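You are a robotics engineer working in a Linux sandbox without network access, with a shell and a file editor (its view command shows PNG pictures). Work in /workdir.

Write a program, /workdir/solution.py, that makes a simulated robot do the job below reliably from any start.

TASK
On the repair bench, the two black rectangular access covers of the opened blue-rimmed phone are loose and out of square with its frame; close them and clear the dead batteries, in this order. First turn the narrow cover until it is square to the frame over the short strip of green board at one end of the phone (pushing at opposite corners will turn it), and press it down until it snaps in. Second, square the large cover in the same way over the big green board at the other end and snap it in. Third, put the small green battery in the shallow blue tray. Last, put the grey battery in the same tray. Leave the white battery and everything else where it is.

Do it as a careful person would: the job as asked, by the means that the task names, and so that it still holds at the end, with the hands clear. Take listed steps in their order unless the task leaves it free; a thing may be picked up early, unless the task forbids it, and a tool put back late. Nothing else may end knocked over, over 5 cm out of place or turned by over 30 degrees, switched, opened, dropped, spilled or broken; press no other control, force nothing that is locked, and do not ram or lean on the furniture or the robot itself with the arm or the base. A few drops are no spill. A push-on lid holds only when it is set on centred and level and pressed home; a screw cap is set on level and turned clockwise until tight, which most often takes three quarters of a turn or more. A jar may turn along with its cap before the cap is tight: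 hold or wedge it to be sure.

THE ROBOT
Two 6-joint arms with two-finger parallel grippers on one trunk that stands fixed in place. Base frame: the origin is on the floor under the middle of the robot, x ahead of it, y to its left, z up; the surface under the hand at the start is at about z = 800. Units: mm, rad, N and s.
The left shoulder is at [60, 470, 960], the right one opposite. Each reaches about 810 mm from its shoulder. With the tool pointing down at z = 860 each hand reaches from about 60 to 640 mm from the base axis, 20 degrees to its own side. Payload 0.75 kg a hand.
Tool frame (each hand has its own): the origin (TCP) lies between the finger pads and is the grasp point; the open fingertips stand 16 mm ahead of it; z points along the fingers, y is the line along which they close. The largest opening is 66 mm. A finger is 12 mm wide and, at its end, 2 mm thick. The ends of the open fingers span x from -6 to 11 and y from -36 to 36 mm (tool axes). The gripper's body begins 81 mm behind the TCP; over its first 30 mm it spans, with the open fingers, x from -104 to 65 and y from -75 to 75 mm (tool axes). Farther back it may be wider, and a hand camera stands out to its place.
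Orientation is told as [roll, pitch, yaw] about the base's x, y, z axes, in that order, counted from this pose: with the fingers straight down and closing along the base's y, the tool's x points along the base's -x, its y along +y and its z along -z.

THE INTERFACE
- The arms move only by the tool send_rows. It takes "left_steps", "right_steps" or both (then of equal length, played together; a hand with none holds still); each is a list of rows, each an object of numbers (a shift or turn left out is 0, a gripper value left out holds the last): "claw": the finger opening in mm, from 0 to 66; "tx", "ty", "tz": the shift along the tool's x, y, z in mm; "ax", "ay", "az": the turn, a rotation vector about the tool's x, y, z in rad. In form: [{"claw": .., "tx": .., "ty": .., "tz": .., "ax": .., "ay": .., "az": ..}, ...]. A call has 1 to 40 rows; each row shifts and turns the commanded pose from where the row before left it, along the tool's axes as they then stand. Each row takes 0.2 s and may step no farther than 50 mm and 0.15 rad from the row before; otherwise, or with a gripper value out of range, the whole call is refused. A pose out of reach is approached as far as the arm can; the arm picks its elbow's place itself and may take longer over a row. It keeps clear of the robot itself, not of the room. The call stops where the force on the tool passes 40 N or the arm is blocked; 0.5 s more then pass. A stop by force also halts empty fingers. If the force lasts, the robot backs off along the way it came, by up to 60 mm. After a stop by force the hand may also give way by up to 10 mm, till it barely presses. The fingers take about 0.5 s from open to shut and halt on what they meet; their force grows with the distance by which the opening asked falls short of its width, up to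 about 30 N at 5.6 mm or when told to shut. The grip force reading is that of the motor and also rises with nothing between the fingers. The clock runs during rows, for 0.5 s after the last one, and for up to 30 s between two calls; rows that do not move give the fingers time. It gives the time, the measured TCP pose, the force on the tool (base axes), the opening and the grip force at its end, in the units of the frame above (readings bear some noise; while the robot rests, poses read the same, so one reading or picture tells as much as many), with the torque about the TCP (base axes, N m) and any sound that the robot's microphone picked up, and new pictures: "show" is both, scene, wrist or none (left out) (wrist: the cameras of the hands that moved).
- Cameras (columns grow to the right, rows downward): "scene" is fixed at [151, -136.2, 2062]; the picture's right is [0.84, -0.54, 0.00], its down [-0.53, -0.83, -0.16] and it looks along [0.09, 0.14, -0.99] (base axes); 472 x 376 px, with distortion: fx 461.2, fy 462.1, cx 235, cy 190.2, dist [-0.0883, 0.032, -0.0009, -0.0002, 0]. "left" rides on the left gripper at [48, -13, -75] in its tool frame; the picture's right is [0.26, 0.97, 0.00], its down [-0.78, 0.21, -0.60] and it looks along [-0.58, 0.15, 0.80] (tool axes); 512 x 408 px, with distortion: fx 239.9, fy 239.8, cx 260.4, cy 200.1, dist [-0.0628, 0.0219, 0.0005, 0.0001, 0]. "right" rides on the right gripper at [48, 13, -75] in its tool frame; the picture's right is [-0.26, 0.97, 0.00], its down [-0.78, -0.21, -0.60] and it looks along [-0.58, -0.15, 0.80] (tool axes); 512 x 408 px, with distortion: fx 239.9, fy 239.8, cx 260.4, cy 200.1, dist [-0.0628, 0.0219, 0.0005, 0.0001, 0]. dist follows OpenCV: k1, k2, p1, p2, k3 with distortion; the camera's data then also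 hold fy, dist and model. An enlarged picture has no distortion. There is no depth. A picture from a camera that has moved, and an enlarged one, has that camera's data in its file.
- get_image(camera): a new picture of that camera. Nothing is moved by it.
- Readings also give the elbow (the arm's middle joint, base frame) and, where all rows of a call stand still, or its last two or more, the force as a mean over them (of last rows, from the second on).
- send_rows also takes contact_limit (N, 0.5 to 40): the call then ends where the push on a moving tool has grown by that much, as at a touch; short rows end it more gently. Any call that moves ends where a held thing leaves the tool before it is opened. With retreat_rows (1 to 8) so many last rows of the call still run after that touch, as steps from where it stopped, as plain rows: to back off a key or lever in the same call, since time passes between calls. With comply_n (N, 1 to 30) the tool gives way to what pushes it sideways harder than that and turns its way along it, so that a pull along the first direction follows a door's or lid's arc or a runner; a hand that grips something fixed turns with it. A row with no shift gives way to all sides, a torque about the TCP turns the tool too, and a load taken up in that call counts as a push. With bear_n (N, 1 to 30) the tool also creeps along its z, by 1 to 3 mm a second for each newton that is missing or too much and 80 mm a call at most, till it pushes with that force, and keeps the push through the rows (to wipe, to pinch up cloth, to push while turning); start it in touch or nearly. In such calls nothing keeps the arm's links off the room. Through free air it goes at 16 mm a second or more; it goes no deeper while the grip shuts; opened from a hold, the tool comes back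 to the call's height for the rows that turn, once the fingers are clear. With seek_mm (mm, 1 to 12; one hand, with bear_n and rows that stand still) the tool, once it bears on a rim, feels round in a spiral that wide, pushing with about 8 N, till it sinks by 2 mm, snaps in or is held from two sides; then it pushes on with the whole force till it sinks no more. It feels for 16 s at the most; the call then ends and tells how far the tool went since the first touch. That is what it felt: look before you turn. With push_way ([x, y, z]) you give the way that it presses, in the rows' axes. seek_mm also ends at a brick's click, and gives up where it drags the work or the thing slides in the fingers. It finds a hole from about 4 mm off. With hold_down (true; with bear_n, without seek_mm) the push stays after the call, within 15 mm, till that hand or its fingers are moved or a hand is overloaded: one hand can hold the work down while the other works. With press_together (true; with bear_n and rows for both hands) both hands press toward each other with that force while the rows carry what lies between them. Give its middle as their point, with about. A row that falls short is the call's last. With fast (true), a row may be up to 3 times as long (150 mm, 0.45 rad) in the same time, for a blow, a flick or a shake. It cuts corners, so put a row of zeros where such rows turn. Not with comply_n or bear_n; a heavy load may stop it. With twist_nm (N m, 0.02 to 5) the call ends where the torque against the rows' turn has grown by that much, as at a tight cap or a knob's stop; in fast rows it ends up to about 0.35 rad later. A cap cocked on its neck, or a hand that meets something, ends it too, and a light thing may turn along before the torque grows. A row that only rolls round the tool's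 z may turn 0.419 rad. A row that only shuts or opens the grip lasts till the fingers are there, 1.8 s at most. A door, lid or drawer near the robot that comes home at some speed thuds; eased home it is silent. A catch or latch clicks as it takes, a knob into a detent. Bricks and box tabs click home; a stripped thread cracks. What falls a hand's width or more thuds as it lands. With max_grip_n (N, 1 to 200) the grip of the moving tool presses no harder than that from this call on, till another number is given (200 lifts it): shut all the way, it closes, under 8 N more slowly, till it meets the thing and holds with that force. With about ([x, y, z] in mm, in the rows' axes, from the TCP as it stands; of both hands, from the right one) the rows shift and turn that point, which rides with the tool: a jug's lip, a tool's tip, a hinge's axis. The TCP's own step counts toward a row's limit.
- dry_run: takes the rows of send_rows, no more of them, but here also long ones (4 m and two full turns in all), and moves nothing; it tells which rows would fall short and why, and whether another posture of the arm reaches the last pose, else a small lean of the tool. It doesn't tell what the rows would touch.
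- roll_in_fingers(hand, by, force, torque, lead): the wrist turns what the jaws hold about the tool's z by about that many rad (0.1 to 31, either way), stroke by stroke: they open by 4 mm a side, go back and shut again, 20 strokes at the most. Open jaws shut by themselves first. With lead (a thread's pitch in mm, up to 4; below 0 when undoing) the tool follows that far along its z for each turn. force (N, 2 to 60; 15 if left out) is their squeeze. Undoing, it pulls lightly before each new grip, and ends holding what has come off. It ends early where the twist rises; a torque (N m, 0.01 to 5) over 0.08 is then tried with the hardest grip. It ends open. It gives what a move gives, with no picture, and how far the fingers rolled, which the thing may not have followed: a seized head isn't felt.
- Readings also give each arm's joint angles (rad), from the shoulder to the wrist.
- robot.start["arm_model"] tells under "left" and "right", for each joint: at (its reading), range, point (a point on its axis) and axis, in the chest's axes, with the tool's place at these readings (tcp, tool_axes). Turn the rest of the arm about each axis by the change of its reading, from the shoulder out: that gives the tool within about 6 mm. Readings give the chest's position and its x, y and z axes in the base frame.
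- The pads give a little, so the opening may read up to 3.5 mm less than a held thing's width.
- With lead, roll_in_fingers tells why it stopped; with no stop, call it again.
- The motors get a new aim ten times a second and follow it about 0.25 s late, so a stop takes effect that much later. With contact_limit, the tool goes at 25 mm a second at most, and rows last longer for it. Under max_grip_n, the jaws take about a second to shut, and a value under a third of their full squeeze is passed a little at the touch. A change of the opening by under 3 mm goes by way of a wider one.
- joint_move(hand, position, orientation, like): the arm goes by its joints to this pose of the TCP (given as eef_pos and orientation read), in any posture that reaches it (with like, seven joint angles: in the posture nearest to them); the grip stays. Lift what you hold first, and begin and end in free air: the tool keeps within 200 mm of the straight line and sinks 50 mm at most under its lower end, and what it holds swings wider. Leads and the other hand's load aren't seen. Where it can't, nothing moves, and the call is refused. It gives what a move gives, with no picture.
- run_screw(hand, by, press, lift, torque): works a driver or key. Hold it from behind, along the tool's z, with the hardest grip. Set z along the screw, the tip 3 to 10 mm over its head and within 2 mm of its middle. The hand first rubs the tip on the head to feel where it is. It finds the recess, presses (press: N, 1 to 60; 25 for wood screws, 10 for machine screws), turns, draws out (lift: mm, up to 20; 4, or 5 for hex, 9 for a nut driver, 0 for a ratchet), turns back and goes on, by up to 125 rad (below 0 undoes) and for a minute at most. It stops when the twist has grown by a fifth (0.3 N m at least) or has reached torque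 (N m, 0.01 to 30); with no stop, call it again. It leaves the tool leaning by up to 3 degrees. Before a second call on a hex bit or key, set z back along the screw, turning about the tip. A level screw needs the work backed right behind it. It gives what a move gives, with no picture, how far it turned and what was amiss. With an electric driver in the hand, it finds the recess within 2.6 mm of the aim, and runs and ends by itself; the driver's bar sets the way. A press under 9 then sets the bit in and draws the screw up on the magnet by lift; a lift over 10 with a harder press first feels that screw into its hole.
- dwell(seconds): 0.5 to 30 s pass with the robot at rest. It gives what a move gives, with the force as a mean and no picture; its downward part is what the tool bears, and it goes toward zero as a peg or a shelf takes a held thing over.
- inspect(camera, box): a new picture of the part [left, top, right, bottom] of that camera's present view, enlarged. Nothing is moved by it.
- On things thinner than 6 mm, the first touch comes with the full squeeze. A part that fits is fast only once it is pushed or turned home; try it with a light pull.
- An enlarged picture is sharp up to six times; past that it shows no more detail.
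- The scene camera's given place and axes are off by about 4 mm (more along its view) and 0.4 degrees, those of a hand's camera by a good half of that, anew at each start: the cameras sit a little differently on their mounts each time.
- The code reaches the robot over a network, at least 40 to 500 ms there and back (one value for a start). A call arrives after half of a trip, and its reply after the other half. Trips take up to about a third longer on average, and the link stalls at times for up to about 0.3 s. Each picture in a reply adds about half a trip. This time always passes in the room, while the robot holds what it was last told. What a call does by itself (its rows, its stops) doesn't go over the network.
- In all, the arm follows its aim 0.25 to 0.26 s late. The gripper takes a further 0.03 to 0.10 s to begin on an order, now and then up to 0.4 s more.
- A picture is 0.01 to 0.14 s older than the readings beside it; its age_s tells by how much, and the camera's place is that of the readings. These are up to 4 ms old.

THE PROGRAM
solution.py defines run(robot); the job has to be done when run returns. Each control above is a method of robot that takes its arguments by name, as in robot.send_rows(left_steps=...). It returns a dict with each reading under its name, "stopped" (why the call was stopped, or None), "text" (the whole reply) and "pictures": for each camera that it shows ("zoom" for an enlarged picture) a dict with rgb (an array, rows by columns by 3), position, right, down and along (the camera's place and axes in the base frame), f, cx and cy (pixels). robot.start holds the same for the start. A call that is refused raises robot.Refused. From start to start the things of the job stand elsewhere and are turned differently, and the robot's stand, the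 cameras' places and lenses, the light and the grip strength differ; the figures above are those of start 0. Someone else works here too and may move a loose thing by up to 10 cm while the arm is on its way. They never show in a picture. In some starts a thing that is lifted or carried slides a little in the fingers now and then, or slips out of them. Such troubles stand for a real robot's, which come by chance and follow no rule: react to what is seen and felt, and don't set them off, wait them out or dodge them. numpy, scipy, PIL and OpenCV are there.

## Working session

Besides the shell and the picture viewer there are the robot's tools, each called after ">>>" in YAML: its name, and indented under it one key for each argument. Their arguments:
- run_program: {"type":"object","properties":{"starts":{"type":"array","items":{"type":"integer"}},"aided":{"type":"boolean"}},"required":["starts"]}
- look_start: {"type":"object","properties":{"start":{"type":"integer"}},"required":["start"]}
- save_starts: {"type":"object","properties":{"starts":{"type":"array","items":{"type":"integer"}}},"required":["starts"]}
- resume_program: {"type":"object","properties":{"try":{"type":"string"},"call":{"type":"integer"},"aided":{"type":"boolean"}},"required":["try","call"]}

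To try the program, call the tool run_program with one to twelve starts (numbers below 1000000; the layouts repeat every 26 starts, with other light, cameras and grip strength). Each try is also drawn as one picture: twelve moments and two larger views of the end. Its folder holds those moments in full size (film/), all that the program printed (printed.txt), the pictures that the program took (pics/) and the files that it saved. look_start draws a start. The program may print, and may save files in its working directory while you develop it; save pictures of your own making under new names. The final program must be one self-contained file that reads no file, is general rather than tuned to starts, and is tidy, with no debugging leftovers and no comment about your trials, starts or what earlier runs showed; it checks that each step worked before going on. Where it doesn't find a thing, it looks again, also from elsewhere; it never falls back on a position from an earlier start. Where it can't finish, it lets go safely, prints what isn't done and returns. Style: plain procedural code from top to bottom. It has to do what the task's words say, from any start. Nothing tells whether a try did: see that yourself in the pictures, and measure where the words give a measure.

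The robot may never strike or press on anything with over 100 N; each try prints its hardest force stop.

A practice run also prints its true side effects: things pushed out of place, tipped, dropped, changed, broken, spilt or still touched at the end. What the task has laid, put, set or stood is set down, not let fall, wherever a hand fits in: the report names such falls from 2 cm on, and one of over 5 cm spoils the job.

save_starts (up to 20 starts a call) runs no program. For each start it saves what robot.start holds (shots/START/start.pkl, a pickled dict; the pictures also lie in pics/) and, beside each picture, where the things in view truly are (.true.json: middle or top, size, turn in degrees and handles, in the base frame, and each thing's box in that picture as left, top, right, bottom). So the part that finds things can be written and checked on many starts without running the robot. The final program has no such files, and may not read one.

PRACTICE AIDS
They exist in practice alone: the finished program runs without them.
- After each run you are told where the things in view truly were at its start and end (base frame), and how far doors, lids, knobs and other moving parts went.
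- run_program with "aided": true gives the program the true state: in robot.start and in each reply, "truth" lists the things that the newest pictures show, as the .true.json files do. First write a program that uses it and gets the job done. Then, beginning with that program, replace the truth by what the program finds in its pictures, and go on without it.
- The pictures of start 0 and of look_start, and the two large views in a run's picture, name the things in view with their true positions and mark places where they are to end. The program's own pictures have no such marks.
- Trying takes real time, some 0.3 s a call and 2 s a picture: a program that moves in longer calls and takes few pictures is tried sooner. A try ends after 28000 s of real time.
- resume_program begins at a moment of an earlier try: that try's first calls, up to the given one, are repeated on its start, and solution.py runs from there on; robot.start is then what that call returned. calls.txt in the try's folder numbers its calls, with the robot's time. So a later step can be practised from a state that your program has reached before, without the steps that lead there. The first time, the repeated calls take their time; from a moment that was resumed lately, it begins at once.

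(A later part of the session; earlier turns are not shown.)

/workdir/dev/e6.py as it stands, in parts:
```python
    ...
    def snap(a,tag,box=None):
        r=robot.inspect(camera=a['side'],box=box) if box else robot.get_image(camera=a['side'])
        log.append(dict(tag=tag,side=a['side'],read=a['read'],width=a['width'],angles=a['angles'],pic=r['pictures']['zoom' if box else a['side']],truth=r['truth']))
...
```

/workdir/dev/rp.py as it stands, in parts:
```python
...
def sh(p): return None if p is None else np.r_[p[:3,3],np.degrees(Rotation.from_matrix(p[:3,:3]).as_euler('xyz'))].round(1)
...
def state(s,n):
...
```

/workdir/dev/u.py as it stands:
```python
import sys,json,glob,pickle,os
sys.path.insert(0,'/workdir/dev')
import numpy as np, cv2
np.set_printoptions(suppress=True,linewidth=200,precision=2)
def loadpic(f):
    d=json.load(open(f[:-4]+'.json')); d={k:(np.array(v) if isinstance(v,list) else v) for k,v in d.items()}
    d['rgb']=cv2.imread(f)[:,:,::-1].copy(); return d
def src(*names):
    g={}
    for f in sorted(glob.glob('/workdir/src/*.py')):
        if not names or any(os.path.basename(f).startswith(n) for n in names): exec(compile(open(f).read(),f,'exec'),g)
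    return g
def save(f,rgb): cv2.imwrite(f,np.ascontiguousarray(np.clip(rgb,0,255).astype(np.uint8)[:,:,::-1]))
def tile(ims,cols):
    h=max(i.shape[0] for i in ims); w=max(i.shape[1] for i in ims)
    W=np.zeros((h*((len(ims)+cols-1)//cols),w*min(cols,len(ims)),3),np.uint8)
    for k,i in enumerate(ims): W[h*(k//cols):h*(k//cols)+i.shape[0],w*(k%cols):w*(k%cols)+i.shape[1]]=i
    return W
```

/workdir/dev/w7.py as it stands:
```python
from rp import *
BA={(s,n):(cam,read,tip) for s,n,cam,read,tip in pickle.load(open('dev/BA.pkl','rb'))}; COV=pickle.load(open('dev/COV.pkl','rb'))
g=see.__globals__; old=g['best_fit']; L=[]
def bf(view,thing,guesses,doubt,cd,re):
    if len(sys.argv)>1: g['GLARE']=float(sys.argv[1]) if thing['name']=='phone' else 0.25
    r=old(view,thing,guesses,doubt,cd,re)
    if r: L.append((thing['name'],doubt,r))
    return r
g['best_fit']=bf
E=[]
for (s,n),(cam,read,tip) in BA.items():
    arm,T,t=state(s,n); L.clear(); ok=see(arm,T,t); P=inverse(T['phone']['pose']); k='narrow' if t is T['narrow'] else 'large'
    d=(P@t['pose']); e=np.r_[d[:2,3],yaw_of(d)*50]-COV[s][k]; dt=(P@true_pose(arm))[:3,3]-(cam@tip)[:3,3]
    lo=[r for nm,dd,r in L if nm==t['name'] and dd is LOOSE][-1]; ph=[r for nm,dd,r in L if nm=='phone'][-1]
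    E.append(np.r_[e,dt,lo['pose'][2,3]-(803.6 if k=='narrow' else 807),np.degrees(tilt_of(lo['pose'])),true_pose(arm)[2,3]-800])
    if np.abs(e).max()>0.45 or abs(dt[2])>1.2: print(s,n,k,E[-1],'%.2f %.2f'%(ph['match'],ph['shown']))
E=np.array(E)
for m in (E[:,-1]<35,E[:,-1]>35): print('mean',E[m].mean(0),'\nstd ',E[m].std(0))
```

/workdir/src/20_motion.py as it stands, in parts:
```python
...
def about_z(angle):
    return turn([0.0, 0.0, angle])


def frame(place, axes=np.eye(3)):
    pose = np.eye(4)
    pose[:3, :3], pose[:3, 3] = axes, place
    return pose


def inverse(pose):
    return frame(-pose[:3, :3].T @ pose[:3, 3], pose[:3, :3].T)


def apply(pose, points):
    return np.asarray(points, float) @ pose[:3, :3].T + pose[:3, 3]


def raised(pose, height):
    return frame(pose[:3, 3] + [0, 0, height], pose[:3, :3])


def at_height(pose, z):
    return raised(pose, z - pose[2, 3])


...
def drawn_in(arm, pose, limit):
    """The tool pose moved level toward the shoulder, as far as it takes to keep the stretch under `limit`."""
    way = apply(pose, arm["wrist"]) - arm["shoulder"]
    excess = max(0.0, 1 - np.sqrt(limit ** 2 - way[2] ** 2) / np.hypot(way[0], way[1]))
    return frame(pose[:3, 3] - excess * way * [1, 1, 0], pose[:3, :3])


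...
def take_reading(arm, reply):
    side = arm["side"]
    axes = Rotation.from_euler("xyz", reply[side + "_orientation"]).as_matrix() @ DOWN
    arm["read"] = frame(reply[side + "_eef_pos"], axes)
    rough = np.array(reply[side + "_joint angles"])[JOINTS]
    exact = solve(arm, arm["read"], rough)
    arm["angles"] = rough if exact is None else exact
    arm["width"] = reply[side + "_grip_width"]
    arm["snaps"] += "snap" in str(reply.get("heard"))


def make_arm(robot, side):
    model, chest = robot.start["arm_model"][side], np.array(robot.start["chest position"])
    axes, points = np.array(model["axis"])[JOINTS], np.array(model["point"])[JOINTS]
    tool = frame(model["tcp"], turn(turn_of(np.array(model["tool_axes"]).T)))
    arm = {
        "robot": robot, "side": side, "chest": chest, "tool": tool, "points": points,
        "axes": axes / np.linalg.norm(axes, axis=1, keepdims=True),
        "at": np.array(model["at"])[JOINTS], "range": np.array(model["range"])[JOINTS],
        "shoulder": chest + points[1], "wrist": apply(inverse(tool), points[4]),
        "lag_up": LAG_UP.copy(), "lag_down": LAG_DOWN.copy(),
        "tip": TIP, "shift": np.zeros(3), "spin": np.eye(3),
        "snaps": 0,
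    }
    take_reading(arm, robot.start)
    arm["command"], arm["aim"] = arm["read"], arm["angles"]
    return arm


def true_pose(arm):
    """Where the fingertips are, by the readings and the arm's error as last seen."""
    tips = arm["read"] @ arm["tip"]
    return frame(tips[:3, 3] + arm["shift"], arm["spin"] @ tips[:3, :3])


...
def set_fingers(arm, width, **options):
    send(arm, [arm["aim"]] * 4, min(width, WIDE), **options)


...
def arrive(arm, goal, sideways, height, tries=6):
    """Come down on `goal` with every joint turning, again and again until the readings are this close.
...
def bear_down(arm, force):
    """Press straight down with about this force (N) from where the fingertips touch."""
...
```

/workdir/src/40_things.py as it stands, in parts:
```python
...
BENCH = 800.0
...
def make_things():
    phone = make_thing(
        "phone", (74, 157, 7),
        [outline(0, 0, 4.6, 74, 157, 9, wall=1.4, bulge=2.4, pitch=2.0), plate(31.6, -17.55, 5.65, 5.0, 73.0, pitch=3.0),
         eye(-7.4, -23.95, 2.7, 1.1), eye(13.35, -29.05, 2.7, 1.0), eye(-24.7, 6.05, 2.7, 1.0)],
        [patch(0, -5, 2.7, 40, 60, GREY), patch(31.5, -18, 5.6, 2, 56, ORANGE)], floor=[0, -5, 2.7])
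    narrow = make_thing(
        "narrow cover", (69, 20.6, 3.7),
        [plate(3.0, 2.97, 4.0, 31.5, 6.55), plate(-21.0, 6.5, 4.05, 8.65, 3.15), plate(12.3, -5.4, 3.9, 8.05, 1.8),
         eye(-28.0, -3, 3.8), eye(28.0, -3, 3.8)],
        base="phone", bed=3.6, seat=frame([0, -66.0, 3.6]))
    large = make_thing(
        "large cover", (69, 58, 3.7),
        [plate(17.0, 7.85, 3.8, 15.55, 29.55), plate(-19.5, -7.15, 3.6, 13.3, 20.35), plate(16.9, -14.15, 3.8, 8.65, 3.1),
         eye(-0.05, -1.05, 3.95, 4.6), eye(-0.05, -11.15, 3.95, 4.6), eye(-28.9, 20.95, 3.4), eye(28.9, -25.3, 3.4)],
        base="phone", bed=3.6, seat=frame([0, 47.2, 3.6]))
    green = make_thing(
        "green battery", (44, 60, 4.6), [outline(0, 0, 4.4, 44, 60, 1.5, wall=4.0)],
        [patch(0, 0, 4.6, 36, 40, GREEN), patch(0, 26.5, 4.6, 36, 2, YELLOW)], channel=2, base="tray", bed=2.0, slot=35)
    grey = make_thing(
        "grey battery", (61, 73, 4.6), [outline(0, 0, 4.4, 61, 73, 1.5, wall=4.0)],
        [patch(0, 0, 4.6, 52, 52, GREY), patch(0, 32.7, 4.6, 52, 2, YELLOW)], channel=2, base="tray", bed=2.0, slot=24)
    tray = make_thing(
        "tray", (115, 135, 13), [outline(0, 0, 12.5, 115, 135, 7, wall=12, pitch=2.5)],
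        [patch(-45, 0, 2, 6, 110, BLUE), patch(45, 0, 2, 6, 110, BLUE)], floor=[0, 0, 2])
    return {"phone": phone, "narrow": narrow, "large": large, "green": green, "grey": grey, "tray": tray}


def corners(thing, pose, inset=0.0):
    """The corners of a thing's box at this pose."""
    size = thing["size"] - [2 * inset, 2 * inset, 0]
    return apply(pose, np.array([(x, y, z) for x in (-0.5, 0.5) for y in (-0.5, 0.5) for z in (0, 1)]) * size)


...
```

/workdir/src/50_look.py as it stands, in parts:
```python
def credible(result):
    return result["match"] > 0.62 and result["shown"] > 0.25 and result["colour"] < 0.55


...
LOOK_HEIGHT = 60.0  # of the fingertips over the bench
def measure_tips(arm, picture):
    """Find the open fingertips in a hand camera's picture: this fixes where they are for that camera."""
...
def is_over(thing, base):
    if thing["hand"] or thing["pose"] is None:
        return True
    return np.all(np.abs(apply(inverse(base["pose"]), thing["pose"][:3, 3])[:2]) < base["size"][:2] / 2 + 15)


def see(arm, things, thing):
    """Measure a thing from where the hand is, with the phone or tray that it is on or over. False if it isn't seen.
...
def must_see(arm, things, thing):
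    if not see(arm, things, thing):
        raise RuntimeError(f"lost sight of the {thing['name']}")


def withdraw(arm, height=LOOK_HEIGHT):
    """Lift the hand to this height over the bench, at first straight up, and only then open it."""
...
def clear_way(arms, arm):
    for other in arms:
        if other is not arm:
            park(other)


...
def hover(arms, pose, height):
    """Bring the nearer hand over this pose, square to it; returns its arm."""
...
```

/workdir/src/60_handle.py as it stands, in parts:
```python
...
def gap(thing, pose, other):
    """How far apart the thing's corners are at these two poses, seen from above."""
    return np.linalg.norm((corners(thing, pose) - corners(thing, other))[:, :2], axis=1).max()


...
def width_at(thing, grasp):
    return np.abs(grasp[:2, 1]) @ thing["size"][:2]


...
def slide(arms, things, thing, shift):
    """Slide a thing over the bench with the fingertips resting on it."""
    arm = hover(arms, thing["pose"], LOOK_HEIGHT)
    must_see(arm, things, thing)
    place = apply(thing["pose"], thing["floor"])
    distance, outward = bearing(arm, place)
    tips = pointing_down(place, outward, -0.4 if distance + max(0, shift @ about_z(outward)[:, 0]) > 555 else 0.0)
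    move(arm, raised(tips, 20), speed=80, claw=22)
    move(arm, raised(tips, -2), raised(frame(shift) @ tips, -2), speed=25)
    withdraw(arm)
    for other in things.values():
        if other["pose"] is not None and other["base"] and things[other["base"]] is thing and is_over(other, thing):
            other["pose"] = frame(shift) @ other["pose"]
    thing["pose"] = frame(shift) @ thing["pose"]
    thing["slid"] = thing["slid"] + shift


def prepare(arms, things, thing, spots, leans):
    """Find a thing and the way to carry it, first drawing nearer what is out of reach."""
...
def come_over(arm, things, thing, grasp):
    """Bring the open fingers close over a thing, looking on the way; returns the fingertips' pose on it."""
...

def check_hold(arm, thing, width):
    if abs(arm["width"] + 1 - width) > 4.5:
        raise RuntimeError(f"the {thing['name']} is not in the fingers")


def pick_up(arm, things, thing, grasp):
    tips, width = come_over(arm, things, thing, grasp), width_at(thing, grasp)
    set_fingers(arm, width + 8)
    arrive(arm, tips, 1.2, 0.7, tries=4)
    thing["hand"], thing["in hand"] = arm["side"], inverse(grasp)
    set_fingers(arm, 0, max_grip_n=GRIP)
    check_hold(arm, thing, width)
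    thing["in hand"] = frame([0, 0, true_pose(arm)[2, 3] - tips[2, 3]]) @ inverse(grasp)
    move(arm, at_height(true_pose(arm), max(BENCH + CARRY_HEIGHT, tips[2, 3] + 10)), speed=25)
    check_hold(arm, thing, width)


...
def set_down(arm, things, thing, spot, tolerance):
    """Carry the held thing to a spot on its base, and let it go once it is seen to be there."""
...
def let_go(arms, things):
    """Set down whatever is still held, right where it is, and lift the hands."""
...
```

View /workdir/dev/m.png

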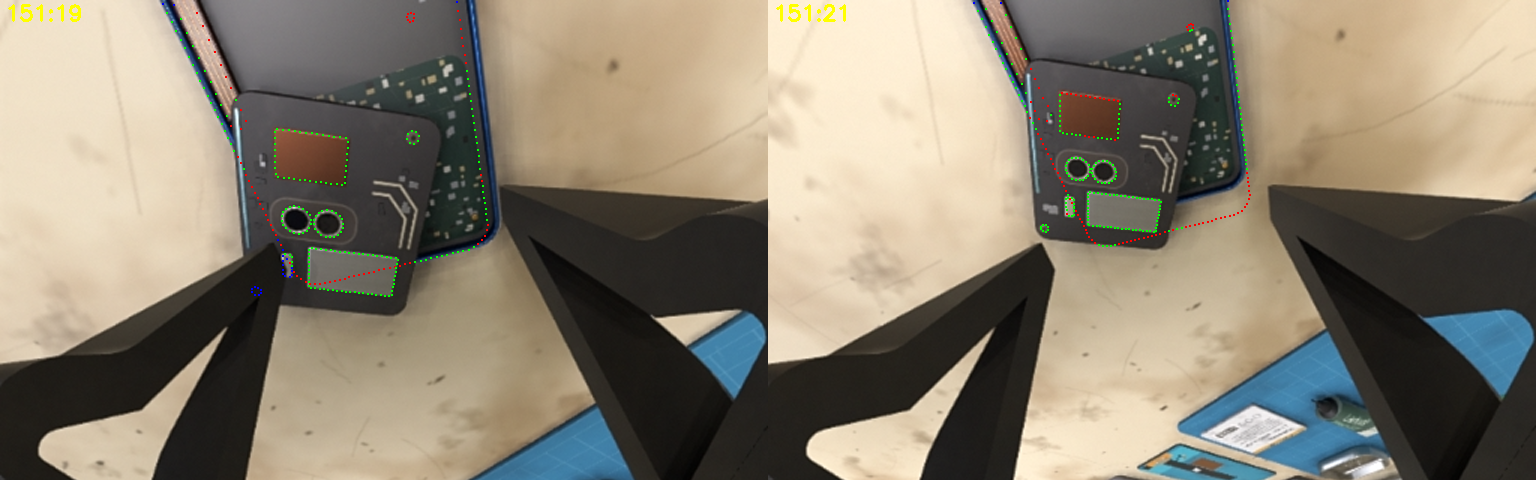

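```bash
cd /workdir && cat > dev/w8.py <<'E'
from rp import *
g=see.__globals__; old=g['fit']
def f(view,thing,guess,*a):
    r=old(view,thing,guess,*a)
    if thing['name']=='phone': print('   ',sh(guess)[[0,1,5]],'->',sh(r['pose'])[[0,1,5]],'cam',(sh(r['camera'])-sh(view['pose'])).round(1),'%.2f %.2f %.2f'%(r['match'],r['shown'],r['colour']))
    return r
g['fit']=f
for a in sys.argv[1:]:
    s,n=a.split(':'); arm,T,t=state(s,int(n)); print(a,sh(T['phone']['pose']),sh(true_pose(arm))); see(arm,T,t)
E
python3 dev/w8.py 151:19 151:21 146:19; dev/lg 151 | head -40
```

```text
151:19 [ 335.5 -104.6  800.     0.     0.  -125.5] [ 385.8 -133.1  825.   179.9   -0.5  144.4]
    [ 335.5 -104.6 -125.5] -> [ 338.7 -105.9 -125.1] cam [ 0.8 -0.3  3.3  0.5  0.3  0. ] 0.64 0.30 0.25
    [ 340.9 -104.8 -119.5] -> [ 338.4 -101.5 -124.9] cam [-1.   0.2 -3.4 -0.4 -0.4  0. ] 0.90 0.23 0.20
    [ 327.8  -97.3 -121. ] -> [ 327.2  -93.7 -124.9] cam [-0.7  0.2 -3.5 -0.4 -0.2  0. ] 0.67 0.21 0.25
    [ 354.5 -115.8 -147.5] -> [ 353.5 -114.3 -148. ] cam [-0.6  0.  -0.9 -0.2 -0.3  0. ] 0.29 0.43 0.29
    [ 339.9 -105.3 -121.5] -> [ 339.2 -103.8 -122.8] cam [ 0.   0.  -0.4  0.   0.   0. ] 0.67 0.24 0.26
    [ 325.7  -97.7 -119.6] -> [ 324.8  -94.7 -122.3] cam [-0.1  0.  -0.1  0.   0.   0. ] 0.53 0.21 0.25
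    [ 368.3 -137.9 -147.5] -> [ 367.7 -137.6 -148.7] cam [ 0.   0.  -2.2  0.   0.   0. ] 0.16 0.55 0.35
    [ 333.4  -83.5 -147.5] -> [ 334.4  -85.2 -146.9] cam [ 0.2 -0.1  0.3  0.1  0.   0. ] 0.14 0.21 0.25
    [ 354.5 -115.8   32.5] -> [ 354.6 -116.2   32.4] cam [ 0.1 -0.3  2.5  0.2 -0.1  0. ] 0.24 0.53 0.54
    [ 339.9 -105.3   58.5] -> [ 338.2 -101.2   55.1] cam [-0.7  0.  -4.  -0.3 -0.3  0. ] 0.69 0.33 0.66
    [325.7 -97.7  60.4] -> [324.7 -94.9  57.8] cam [-0.1  0.  -0.2  0.   0.   0. ] 0.33 0.29 0.49
    [ 368.3 -137.9   32.5] -> [ 369.6 -138.7   32.7] cam [ 0.2 -0.3 -0.3  0.2  0.   0. ] 0.11 0.58 0.46
    [333.4 -83.5  32.5] -> [333.8 -85.8  33.6] cam [ 0.2 -0.1  0.   0.1  0.   0. ] 0.17 0.36 0.62
151:21 [ 338.2 -101.3  800.     0.    -0.  -125. ] [ 387.9 -132.4  859.9  179.8    8.3  144.2]
    [ 338.2 -101.3 -125. ] -> [ 341.4 -100.2 -125.3] cam [ 0.1  0.1 -3.6  0.   0.1  0. ] 0.99 0.23 0.06
    [ 344.  -103.5 -123.5] -> [ 342.2 -100.5 -125.2] cam [-0.6  0.3 -3.6 -0.4 -0.2  0. ] 0.99 0.24 0.25
    [ 354.7 -109.2 -125. ] -> [ 352.7 -107.9 -125.2] cam [-0.7  0.3 -3.5 -0.4 -0.3  0. ] 0.65 0.31 0.25
    [ 357.9 -115.1 -145. ] -> [ 356.7 -113.2 -148.7] cam [ 0.1  0.6 -1.  -0.2  0.3  0. ] 0.29 0.46 0.25
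    [ 344.3 -103.1 -125. ] -> [ 342.2 -100.5 -125.2] cam [-0.6  0.3 -3.6 -0.4 -0.2  0. ] 0.99 0.24 0.25
    [ 328.4  -94.4 -123. ] -> [ 328.   -90.8 -125. ] cam [-0.4  0.5 -3.5 -0.4 -0.1  0. ] 0.78 0.17 0.25
    [ 376.8 -140.5 -147. ] -> [ 376.5 -140.4 -147.4] cam [ 0.3 -0.2  2.8  0.2  0.   0. ] 0.08 0.45 0.25
    [ 399.2 -178.1 -149. ] -> [ 397.9 -177.4 -150.4] cam [-0.3  0.3  1.5 -0.2 -0.1  0. ] 0.11 0.64 0.25
    [ 357.9 -115.1   35. ] -> [ 356.6 -114.4   32.7] cam [0.8 0.5 1.4 0.1 0.6 0. ] 0.24 0.61 0.63
    [ 344.3 -103.1   55. ] -> [ 342.3 -100.4   54.8] cam [-0.8  0.3 -3.9 -0.5 -0.3  0. ] 0.80 0.31 0.71
    [328.4 -94.4  57. ] -> [328.  -90.7  55. ] cam [-0.5  0.4 -3.7 -0.4 -0.1  0. ] 0.57 0.26 0.54
    [ 376.8 -140.5   33. ] -> [ 375.8 -140.1   30.5] cam [0.  0.1 1.6 0.  0.  0. ] 0.12 0.64 0.66
    [ 399.2 -178.1   31. ] -> [ 397.2 -177.2   29.5] cam [-0.3  0.2 -0.1 -0.2 -0.1  0. ] 0.09 0.84 0.25
146:19 [ 309.1 -132.8  800.    -0.    -0.  -165.5] [ 323.  -179.5  823.7  179.4    0.1 -165.8]
    [ 309.1 -132.8 -165.5] -> [ 311.2 -132.4 -165.7] cam [ 0.3  0.5 -1.1  0.2  0.2  0. ] 0.62 0.44 0.08
    [ 313.8 -133.1 -165.5] -> [ 313.4 -132.7 -165.8] cam [-0.5  0.4  0.4 -0.3  0.2  0. ] 0.96 0.46 0.08
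    [ 317.6 -147.7 -165.5] -> [ 316.9 -146.5 -165.7] cam [0.5 0.6 1.7 0.3 0.3 0. ] 0.63 0.51 0.08
tips right [4.1 -0.2 19.5]
tips left [2.5 0.8 15.7]
survey 3 (any phone 0.87/1.00/0.03) (any tray 1.00/1.00/0.05) (any green 1.00/1.00/0.06) (any grey 0.89/1.00/0.02) [([340.3, -100.7, -126.7]), ([353.8, 20.7, -4 ]), ([284.7, 216.8, -13.5]), ([472.2, 62.7, 89.8])]
 5 r z868.4 phone 0.82/0.86/0.03 narro 0.98/1.00/0.00 large 0.65/1.00/0.00 rel [0.9 16.1 0 -0 -0 -33.8] base [345.6 -104.9 -125.5] err [5.8 1.6 1.4] 
 7 r z857.4 phone 0.99/0.57/0.08 large 0.88/1.00/0.00 rel [17.3 6.9 3.5 -0 0 65.6] base [343.5 -103.4 -126.1] err [7.3 2.6 3.1] 
 9 r z823.8 phone 1.00/0.54/0.07 large 0.95/0.98/0.00 rel [16.7 7.1 3.5 -0 0 65.7] base [339.4 -101.2 -124.8] err [6 3 4.1] 
 11 r z873.3 phone 0.99/0.76/0.18 narro 1.00/1.00/0.00 rel [1 17.2 0 -0 -0 -34.4] base [337.7 -97.7 -125.2] err [6.3 3.2 4 ] 
 13 r z820.8 phone 1.00/0.69/0.05 narro 0.98/1.00/0.00 rel [0.9 17.6 0 0 -0 -34.2] base [341.2 -96.8 -125.1] err [5.5 2.6 4.7] 
 15 r z816.6 phone 1.00/0.76/0.07 narro 0.98/1.00/0.00 rel [0.6 17.2 -0 0 -0 -34.1] base [341.3 -97.9 -124.9] err [4.8 1.5 4.7] 
 17 r z876.6 phone 0.94/0.65/0.05 narro 1.00/1.00/0.00 rel [0.4 18.8 0 0 -0 -34.5] base [335.5 -104.6 -125.5] err [7.5 1.5 4.8] 
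 19 r z822.5 phone 0.96/0.26/0.20 large 1.00/0.91/0.00 rel [16.1 7.9 3.5 0 -0 66 ] base [338.2 -101.3 -125 ] err [5 1.6 4.4] 
 21 r z857.5 phone 0.99/0.26/0.06 large 0.93/1.00/0.00 rel [16.7 7.6 3.5 -0 -0 65.9] base [341.9 -100.5 -125.2] err [2.6 1.4 4.3] 
 23 r z860.8 phone 0.95/0.40/0.25 large 0.93/0.98/0.00 rel [16.1 7.3 3.5 0 -0 66.2] base [339.2 -101.3 -125 ] err [5.1 2.5 3.2] 
 25 r z825.4 phone 0.99/0.35/0.12 large 0.87/1.00/0.00 rel [16.5 7.2 3.5 0 -0 66 ] base [340.8 -102.4 -125 ] err [5.5 2.8 3.3] 
 27 r z871.9 phone 1.00/0.63/0.04 narro 1.00/0.95/0.00 rel [0.6 16.9 0 -0 -0 -34.3] base [344.2 -103.6 -126.2] err [4.6 3.1 4 ] 
 29 r z821.0 phone 0.97/0.66/0.09 narro 0.99/1.00/0.00 rel [0.6 17.3 0 0 0 -34 ] base [342.7 -99 -125.4] err [4.8 2.6 3.9] 
 31 r z820.2 phone 1.00/0.53/0.06 narro 1.00/1.00/0.00 rel [0.3 16.8 0 0 0 -34 ] base [343.5 -97.4 -125 ] err [5 1.9 3.1] 
 33 r z869.6 phone 1.00/0.77/0.15 narro 1.00/1.00/0.00 rel [0.5 16.6 0 -0 -0 -34.2] base [346.1 -97.6 -125.6] err [0.9 2.1 4.2] 
 35 r z827.3 phone 0.91/0.76/0.05 large 0.93/1.00/0.00 rel [15.9 7.2 3.5 0 -0 65.9] base [340.8 -101 -125.2] err [5.2 2.3 4 ] 
 37 r z860.3 phone 0.99/0.76/0.06 large 0.91/1.00/0.00 rel [16.2 7.5 3.5 -0 -0 65.7] base [338.6 -103.9 -125.4] err [7.2 3.2 4.4] 
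END calls 37 t 55.3 cpu 13
```

```bash
cd /workdir && python3 - <<'E'
import re
def sub(f,a,b):
    s=open(f).read(); assert s.count(a)==1,(f,a,s.count(a)); open(f,'w').write(s.replace(a,b))
sub('src/50_look.py','''    return result["match"] > 0.62 and result["shown"] > 0.25 and result["colour"] < 0.55''',
'''    """The less of a thing is shown, the better that part has to match."""
    return result["match"] > max(0.62, 0.92 - 0.6 * result["shown"]) and result["shown"] > 0.14 and result["colour"] < 0.55''')
sub('src/20_motion.py','np.sqrt(limit ** 2 - way[2] ** 2)','np.sqrt(max(limit ** 2 - way[2] ** 2, 1e4))')
sub('src/20_motion.py','''    arm["snaps"] += "snap" in str(reply.get("heard"))''','''    arm["snaps"] += str(reply.get("heard")).count("snap") - str(reply.get("heard")).count("pop")''')
sub('src/20_motion.py','''        "snaps": 0,
''','''        "snaps": 0,  # covers heard to snap in, less those heard to pop out
''')
sub('src/40_things.py','''base="phone", bed=3.6, seat=frame([0, -66.0, 3.6]))''','''base="phone", bed=3.6, seat=frame([0, -66.0, 3.6]), pressed=False)''')
sub('src/40_things.py','''base="phone", bed=3.6, seat=frame([0, 47.2, 3.6]))''','''base="phone", bed=3.6, seat=frame([0, 47.2, 3.6]), pressed=False)''')
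sub('src/60_handle.py','''    arm = hover(arms, thing["pose"], LOOK_HEIGHT)
    must_see(arm, things, thing)
    place = apply(thing["pose"], thing["floor"])
''','''    arm = hover(arms, thing["pose"], LOOK_HEIGHT)
    must_see(arm, things, thing)
    place = apply(thing["pose"], thing["floor"])
''')
sub('src/60_handle.py','''    thing["pose"] = frame(shift) @ thing["pose"]
    thing["slid"] = thing["slid"] + shift
''','''    thing["pose"] = frame(shift) @ thing["pose"]
    must_see(arm, things, thing)
    thing["slid"] = thing["slid"] + (apply(thing["pose"], thing["floor"]) - place) * [1, 1, 0]
''')
sub('src/60_handle.py','''    check_hold(arm, thing, width)
    thing["in hand"] = frame([0, 0, true_pose(arm)[2, 3] - tips[2, 3]]) @ inverse(grasp)
''','''    check_hold(arm, thing, width)
    if arm["snaps"] > snaps:
        raise RuntimeError(f"the {thing['name']} snapped in as it was gripped")
    thing["in hand"] = frame([0, 0, true_pose(arm)[2, 3] - tips[2, 3]]) @ inverse(grasp)
''')
sub('src/60_handle.py','''    tips, width = come_over(arm, things, thing, grasp), width_at(thing, grasp)
''','''    tips, width, snaps = come_over(arm, things, thing, grasp), width_at(thing, grasp), arm["snaps"]
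''')
E
cat > src/70_job.py <<'E'
# ---------------------------------------------------------------- the job


def seat_gap(things, cover):
    return gap(cover, cover["pose"], things["phone"]["pose"] @ cover["seat"])


def snapped(arms):
    return sum(arm["snaps"] for arm in arms) > 0


def press_in(arm, things, cover, grasp):
    """Press on the middle of a cover, harder each time, until it snaps."""
    tips, snaps = raised(come_over(arm, things, cover, grasp), cover["size"][2]), arm["snaps"]
    cover["pressed"] = True
    if seat_gap(things, cover) > 2.5:
        raise RuntimeError(f"the {cover['name']} does not lie in its seat")
    set_fingers(arm, 5)
    arrive(arm, tips, 1.5, 1.5, tries=3)
    for force in (6, 12, 20):
        if arm["snaps"] == snaps:
            bear_down(arm, force)
    withdraw(arm)


def close_cover(arms, things, cover):
    """Turn a cover square over its seat, lay it in and press it until it is heard to snap."""
    arm, grasp, seat = prepare(arms, things, cover, [cover["seat"]], [0.0])
    if not snapped(arms):
        if cover["pressed"] or seat_gap(things, cover) > 2.5:
            # Close to its seat, a cover has to be taken from above the phone's rim.
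            over_rim = BENCH + things["phone"]["size"][2] - cover["pose"][2, 3]
            cover["pressed"] = False
            pick_up(arm, things, cover, raised(grasp, max(0.0, over_rim) * (seat_gap(things, cover) < 8)))
            set_down(arm, things, cover, raised(seat, 4.2), 0.6)
            cover["pose"] = at_height(cover["pose"], BENCH + seat[2, 3])
        press_in(arm, things, cover, grasp)
        must_see(arm, things, cover)
    if not snapped(arms) or seat_gap(things, cover) > 4:
        raise RuntimeError(f"the {cover['name']} has not snapped in")


def slide_back(arms, things, thing):
    """Return a thing that was drawn nearer to where it lay."""
    for _ in range(2):
        if np.linalg.norm(thing["slid"]) > 15:
            slide(arms, things, thing, -thing["slid"])


def in_tray(things, battery):
    box = corners(battery, inverse(things["tray"]["pose"]) @ battery["pose"])
    return np.all(np.abs(box[:, :2]) < things["tray"]["size"][:2] / 2) and box[::2, 2].max() < 9


def put_in_tray(arms, things, battery):
    """Lay a battery in one half of the tray, across it."""
    tray, other = things["tray"], things["grey" if battery is things["green"] else "green"]
    sides = [-1, 1]
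    if tray["pose"] is not None and other["pose"] is not None and is_over(other, tray):
        sides = [-np.sign(apply(inverse(tray["pose"]), other["pose"][:3, 3])[1])]
    spots = [frame([0, side * battery["slot"], 2.5], about_z(way * np.pi / 2)) for side in sides for way in (-1, 1)]
    arm, grasp, spot = prepare(arms, things, battery, spots, [0.0, 0.25, -0.25, 0.45, -0.45, 0.6])
    if not in_tray(things, battery):
        pick_up(arm, things, battery, grasp)
        set_down(arm, things, battery, spot, 2.5)
        must_see(arm, things, battery)
        if not in_tray(things, battery):
            raise RuntimeError(f"the {battery['name']} does not lie in the tray")


def clear_hands(arms, things, _):
    clear_way(arms, None)


def attempt(arms, things, step, key, times):
    """Do a step, starting it afresh after each setback. False if it could not be done."""
    for arm in arms:
        arm["snaps"] = 0
    for _ in range(times):
        try:
            let_go(arms, things)
            step(arms, things, things.get(key))
            return True
        except (RuntimeError, arms[0]["robot"].Refused) as trouble:
            print(f"Setback: {trouble}.")
    return False


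def run(robot):
    arms, things = [make_arm(robot, side) for side in ("right", "left")], make_things()
    for arm in arms:
        measure_tips(arm, robot.start["pictures"][arm["side"]])
    steps = [(close_cover, "narrow"), (close_cover, "large"), (put_in_tray, "green"), (put_in_tray, "grey")]
    while steps and attempt(arms, things, *steps[0], times=8):
        steps.pop(0)
    for key in ("phone", "tray"):
        attempt(arms, things, slide_back, key, times=2)
    attempt(arms, things, clear_hands, None, times=3)
    print("Not done: " + ", ".join(things[key]["name"] for _, key in steps) if steps else "All done.")
E
cat dev/none.py; dev/mk dev/none.py; python3 dev/w7.py
```

```text
130 31 narrow [-0.06 -0.24  0.54 -0.09 -0.14  0.06  0.74  0.96 22.24] 0.92 0.52
130 35 large [-0.27  0.54  0.15 -0.28  0.45  0.26  0.59  0.5  23.34] 0.96 0.79
130 37 large [ 0.17  0.52 -0.09  0.52  0.39 -0.77 -0.81  0.29 53.8 ] 1.00 0.79
140 15 narrow [ 0.07  0.58  0.03  0.08  0.76  0.2   0.08  1.42 17.31] 0.97 0.47
140 37 large [-0.47 -0.14  0.16 -0.93 -1.2  -0.13  1.75  0.61 55.7 ] 0.81 0.34
146 15 narrow [-0.24  0.08  0.07  0.03 -0.08  1.25  1.27  1.26 20.42] 0.97 0.65
146 19 large [-0.33  0.44  0.34  0.34  0.65 -3.03  0.64  1.14 24.4 ] 0.96 0.46
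146 31 narrow [ 0.19 -0.5  -0.14  0.05 -0.45  0.99  0.78  0.46 19.18] 0.87 0.58
mean [-0.01  0.02  0.02 -0.07 -0.15  0.01  0.28  0.8  21.6 ] 
std  [0.19 0.24 0.17 0.33 0.6  0.65 0.44 0.47 2.5 ]
mean [ 0.03  0.03  0.02 -0.21 -0.23 -0.04 -0.05  0.56 63.45] 
std  [0.16 0.19 0.12 0.61 0.56 0.32 0.59 0.29 7.47]
```

>>> run_program:
  starts: [208,210]

```text
start 208: the program ran to its end; ended at 271 s after 137 calls; force stops 0; side effects: none; picture: runs/021_start208/film.png
truly, at the start (base frame, mm): blue opened phone middle [371.0, -143.0, 804.0], turned -90.0 degrees; old green battery middle [284.0, -15.0, 802.0], turned -110.0 degrees; shallow blue tray middle [463.0, 74.0, 806.0], turned -174.0 degrees; worn grey battery middle [320.0, 174.0, 802.0], turned -10.0 degrees; speaker cover middle [322.0, -144.0, 806.0], turned -124.0 degrees; board cover middle [425.0, -159.0, 809.0], turned -24.0 degrees; board brush middle [620.0, 255.0, 807.0], turned -90.0 degrees
truly, at the end (base frame, mm): blue opened phone middle [367.0, -142.0, 804.0], turned -89.0 degrees; old green battery middle [467.0, 107.0, 806.0], turned -85.0 degrees; shallow blue tray middle [465.0, 79.0, 806.0], turned -175.0 degrees; worn grey battery middle [468.0, 56.0, 809.0], turned -85.0 degrees; red probe lead middle [498.0, 509.0, 802.0]; black probe lead middle [526.0, 510.0, 802.0]; new white battery middle [600.0, -320.0, 806.0], turned -90.0 degrees; speaker cover middle [301.0, -144.0, 805.0], turned -89.0 degrees; board cover middle [415.0, -141.0, 805.0], turned -89.0 degrees; replacement display middle [640.0, -415.0, 801.0], turned -90.0 degrees; silver phone middle [640.0, -505.0, 804.0], turned -87.0 degrees; board brush middle [620.0, 255.0,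 807.0], turned -90.0 degrees; full glue tube middle [648.0, -255.0, 812.0], turned -90.0 degrees; long tweezers middle [639.0, -203.0, 807.0], turned -88.0 degrees; blue cleaning cloth middle [644.0, -618.0, 801.0]
truly, parts that move: tool drawer slides from 0 (shut) to 340 (open) mm: 0 at the start, 0 to 0 on the way, 0 at the end
Setback: lost sight of the grey battery.
Setback: the grey battery has moved.
All done.

start 210: the program ran to its end; ended at 510 s after 247 calls; force stops 0; side effects: none; picture: runs/021_start210/film.png
truly, at the start (base frame, mm): blue opened phone middle [435.0, -120.0, 804.0], turned -133.0 degrees; old green battery middle [326.0, 135.0, 802.0], turned -164.0 degrees; shallow blue tray middle [463.0, 123.0, 806.0], turned -82.0 degrees; worn grey battery middle [368.0, 240.0, 802.0], turned -92.0 degrees; speaker cover middle [399.0, -87.0, 806.0], turned -168.0 degrees; board cover middle [464.0, -169.0, 809.0], turned -67.0 degrees; long tweezers middle [639.0, -153.0, 807.0], turned -88.0 degrees; brass precision screwdriver middle [635.0, -129.0, 809.0], turned -94.0 degrees; blue back cover middle [645.0, 50.0, 805.0], turned -93.0 degrees; work board middle [665.0, -100.0, 802.0], turned -90.0 degrees; board brush middle [620.0, 305.0, 807.0], turned -90.0 degrees; new white battery middle [600.0, -270.0, 806.0], turned -90.0 degrees; full glue tube middle [648.0, -205.0, 812.0], turned -90.0 degrees; red probe lead middle [498.0, 559.0, 802.0]; black probe lead middle [526.0, 560.0, 802.0]; iron cord middle [707.0, 203.0, 807.0]
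truly, at the end (base frame, mm): blue opened phone middle [433.0, -120.0, 804.0], turned -134.0 degrees; old green battery middle [420.0, 132.0, 806.0], turned -172.0 degrees; shallow blue tray middle [463.0, 123.0, 806.0], turned -83.0 degrees; worn grey battery middle [400.0, 218.0, 802.0], turned -108.0 degrees; board cover middle [467.0, -153.0, 805.0], turned -134.0 degrees; silver phone middle [640.0, -455.0, 804.0], turned -87.0 degrees; new white battery middle [600.0, -270.0, 806.0], turned -90.0 degrees; replacement display middle [640.0, -365.0, 801.0], turned -90.0 degrees; blue cleaning cloth middle [644.0, -568.0, 801.0]; speaker cover middle [386.0, -74.0, 805.0], turned -133.0 degrees; full glue tube middle [648.0, -205.0, 812.0], turned -90.0 degrees
Setback: the left hand was stopped: stopped in row 9 (left hand): the held thing left the tool; the commanded pose is now the measured one.
Setback: the green battery is not in the fingers.
Setback: the green battery is not in the fingers.
Setback: the green battery is not in the fingers.
Setback: the green battery is not in the fingers.
Setback: the green battery is not in the fingers.
Setback: the green battery is not in the fingers.
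Setback: the left hand was stopped: stopped in row 12 (left hand): the held thing left the tool; the commanded pose is now the measured one.
Setback: the grey battery is not in the fingers.
Setback: the grey battery is not in the fingers.
Setback: lost sight of the tray.
Setback: the left hand cannot reach [ 333.  560. 1234.].
Setback: the left hand cannot reach [ 333.  560. 1234.].
Setback: the left hand cannot reach [ 333.  560. 1234.].
Setback: the left hand cannot reach [ 333.  560. 1234.].
Setback: the left hand cannot reach [ 333.  560. 1234.].
Setback: the left hand cannot reach [ 333.  560. 1234.].
Setback: the left hand cannot reach [ 333.  560. 1234.].
Not done: grey battery
```

```bash
cd /workdir && dev/lg 208 | cut -c1-170
```

```text
tips right [7.8 0.2 14.6]
tips left [5.9 -1.5 14.3]
== narrow cover 0 t 0
survey 3 (any phone 0.79/1.00/0.21) (any tray 0.91/1.00/0.01) (any green 0.91/1.00/0.30) (any grey 1.00/1.00/0.16) [([367.6, -143.1, -89.8]), ([281.7, -15.6, -110.3]), ([
 5 r z861.3 phone 0.80/0.79/0.09 narro 1.00/1.00/0.00 large 0.98/1.00/0.00 rel [0.8 17.2 0 -0 0 -34.1] base [372 -148.1 -88.3] err [-0.3 1 0.3] 
plan right [0 0 180] [-66 0] [428 416]
 7 r z850.1 phone 1.00/0.80/0.08 narro 1.00/1.00/0.00 rel [0.8 17.3 0 -0 0 -34.4] base [369.7 -146.7 -88.5] err [-0.7 1.3 0.3] 
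 9 r z819.2 phone 0.98/0.70/0.08 narro 0.99/1.00/0.00 rel [0.9 17.2 0 0 0 -34.5] base [370 -147.2 -88.3] err [-0.6 1.2 0.3] 
 arrive x3 [0.6 -0.5 0.4] z804.1
 17 r H z823.5 phone 0.93/0.42/0.08 narro 0.99/0.91/0.00 rel [-3.5 -3.6 19.7 0 -0.4 -1.8] base [372.1 -147.4 -87.9] err [-0.6 0.6 0.6] 
 arrive x8 [-0.1 -0.3 -0.7] z808.0
 26 r H z807.4 phone 0.94/0.43/0.08 narro 0.99/0.91/0.00 rel [-0 -0.3 3.6 0.1 -0.9 0.1] base [372.3 -147.3 -87.7] err [-0.4 -0.3 0.4] 
 31 r z852.2 phone 0.96/0.63/0.07 narro 1.00/1.00/0.00 rel [-0 0.5 0 -0 0 -0.1] base [369.4 -147.8 -88 ] err [0.1 0.8 0.7] 
 33 r z817.5 phone 0.93/0.60/0.08 narro 0.99/1.00/0.00 rel [-0.1 0.6 0 0 0 -0.2] base [369.4 -147.6 -87.8] err [-0.5 0.3 0.6] 
 arrive x1 [-0.3 -0.7 0.4] z807.8
 press 6 35
 HEARD 36 snap
 39 r z863.6 phone 1.00/0.63/0.08 narro 1.00/1.00/0.00 rel [0.3 -0.1 -0 -0 0 0.1] base [369.2 -147.3 -88.1] err [-0.3 1.1 0.7] 
== large cover 39 t 75.6
 41 r z860.4 phone 0.85/0.28/0.18 large 0.96/1.00/0.00 rel [16.4 7.8 3.4 0 -0 65.8] base [363.4 -145 -88.3] err [-1.3 0.9 0.3] 
plan right [0 0 180] [47.2 0 ] [477 490]
 43 r z853.1 phone 0.97/0.62/0.15 large 0.99/1.00/0.00 rel [16.1 8.1 3.4 0 0 65.7] base [371.8 -146.4 -88.3] err [-1 0.9 0.4] 
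 45 r z818.9 phone 0.99/0.57/0.14 large 0.96/1.00/0.00 rel [16 8.3 3.4 0 0 65.6] base [371.7 -147 -88.4] err [-0.6 0.4 0.1] 
 arrive x3 [-0.3 1.1 -0 ] z807.5
 53 r H z823.3 phone 0.94/0.23/0.40 large 0.94/1.00/0.00 rel [-2.2 2.6 19.8 -0.4 0.9 -1.1] base [369.4 -148.3 -87.3] err [-0.9 0.7 0.1] 
 arrive x8 [-0.9 -0.5 1.1] z807.8
 62 r H z808.8 phone 0.84/0.26/0.36 large 0.93/1.00/0.00 rel [0.3 0.1 5.3 -0.4 0.5 -0.1] base [368.6 -148.8 -87.2] err [-1 1.2 0.3] 
 67 r z849.3 phone 0.99/0.40/0.35 large 0.98/1.00/0.00 rel [0.3 0 0 0 0 -0.4] base [367.7 -148.5 -87.2] err [-0.5 1.7 0.4] 
 69 r z818.0 phone 0.93/0.50/0.34 large 0.99/1.00/0.00 rel [0.3 0.1 0 0 0 -0.4] base [368.4 -148.8 -87.3] err [-1.2 1.1 0.5] 
 HEARD 71 snap
 arrive x1 [0.3 0.3 -0.8] z807.8
 74 r z862.8 phone 0.99/0.54/0.33 large 0.97/1.00/0.00 rel [0.3 -0.2 -0 0 -0 -0.2] base [368.8 -147.8 -87.3] err [-1.3 1.1 0.3] 
== green battery 74 t 143.7
 76 r z866.0 green 0.96/1.00/0.05 [284.2 -19.5 800 0 0 -109.1] err [0.7 1.4 0.7] 
plan left [0 0 90] [35 -90] [544 545]
 79 l z842.8 green 0.97/1.00/0.07 [276.4 -20.1 800 -0 -0 -109.4] err [-1.9 0.5 -0.3] 
 81 l z811.4 green 0.99/1.00/0.04 [277.3 -18.7 800 -0 -0 -109.2] err [-1.9 1.6 -0.9] 
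 arrive x4 [0.8 -0.2 0.8] z800.5
 90 l H z824.4 tray 0.96/0.37/0.25 green 0.94/0.80/0.08 rel [-0.5 34.5 23.6 -3.3 0.6 -90.5] base [461.1 70.4 6.5] err [-2.6 3.6 -1.3] 
 arrive x1 [-1.4 0.3 0.7] z803.3
 92 l H z804.1 tray 0.93/0.30/0.05 green 0.82/0.80/0.08 rel [-2 35.5 3.3 -0.5 -0.5 -89.8] base [461.8 70.4 6.9] err [-2.5 3.2 -1.2] 
 96 l z855.5 tray 0.97/0.56/0.04 green 1.00/1.00/0.07 rel [-0.3 26.4 2 0 0 -88.7] base [458.1 77.3 6.3] err [-3.2 3.1 -0.8] 
== grey battery 96 t 185.0
 98 l z859.0 grey 1.00/1.00/0.08 [314 170.9 800 0 0 -8.2] err [-2.3 2.7 -1 ] 
plan left [0 14.3 -90 ] [-24 -90] [432 543]
 100 l z847.7 grey 1.00/1.00/0.05 [312.8 173.6 800 -0 0 -8.6] err [0.4 2.5 -1.4] 
 102 l z816.0 grey 0.99/1.00/0.04 [313.5 174.3 800 0 0 -8.3] err [1 2.3 -1.6] 
 arrive x4 [0.9 0.3 1.4] z801.7
 111 l H z821.3 tray 0.93/0.47/0.25 grey 0.94/0.86/0.05 rel [-5.9 -29.4 22 0.5 -1 -90.3] base [460.8 80.6 6.2] err [-0.9 0.9 -1.4] 
 113 l H z819.0 tray 0.97/0.50/0.25 grey 0.70/0.85/0.04 rel [-2.2 -24.8 22.6 -2.3 -0.9 -89.5] base [460.4 80.2 6.2] err [-1 0.9 -1.1] 
 arrive x8 [1.3 -1.5 6.6] z802.5
 122 l H z809.8 tray 0.91/0.47/0.25 grey - rel [-1.4 -24.7 13.3 0.6 -0.2 -90.1] base [463.1 79.6 6 ] err [-0.3 1.1 -0.9] NOT SEEN
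!! SETBACK 122 lost sight of the grey battery
== grey battery 126 t 241.1
 128 l z852.5 tray 0.93/0.64/0.08 grey 0.85/0.92/0.03 rel [-0.5 -20.6 9.4 -0.6 3.4 -90.2] base [462.6 78.2 6.1] err [-1.1 2.7 -1.2] 
plan left [0 14.3 -90 ] [-24 -90] [543 545]
 130 l z849.2 tray 0.84/0.67/0.06 grey 0.64/1.00/0.03 rel [3.6 -21.6 12.1 -2.2 5.2 -91.3] base [461.5 78.7 6.5] err [-1 1.2 0.1] 
 132 l z822.5 tray 0.93/0.53/0.07 grey 0.69/0.67/0.25 rel [4.8 40.1 2.3 0.3 0.4 90.1] base [462.8 78.9 5.7] err [-0.4 1.4 -0.6] 
!! SETBACK 132 the grey battery has moved
== grey battery 134 t 259.9
 136 l z853.3 tray 0.93/0.64/0.07 grey 0.68/1.00/0.08 rel [-0.7 -24.3 2 0 -0 -88.8] base [463.1 78.8 6.2] err [-1.5 3 -0.9] 
plan left [0 14.3 -90 ] [-24 -90] [544 544]
END calls 137 t 270.8 cpu 25
```

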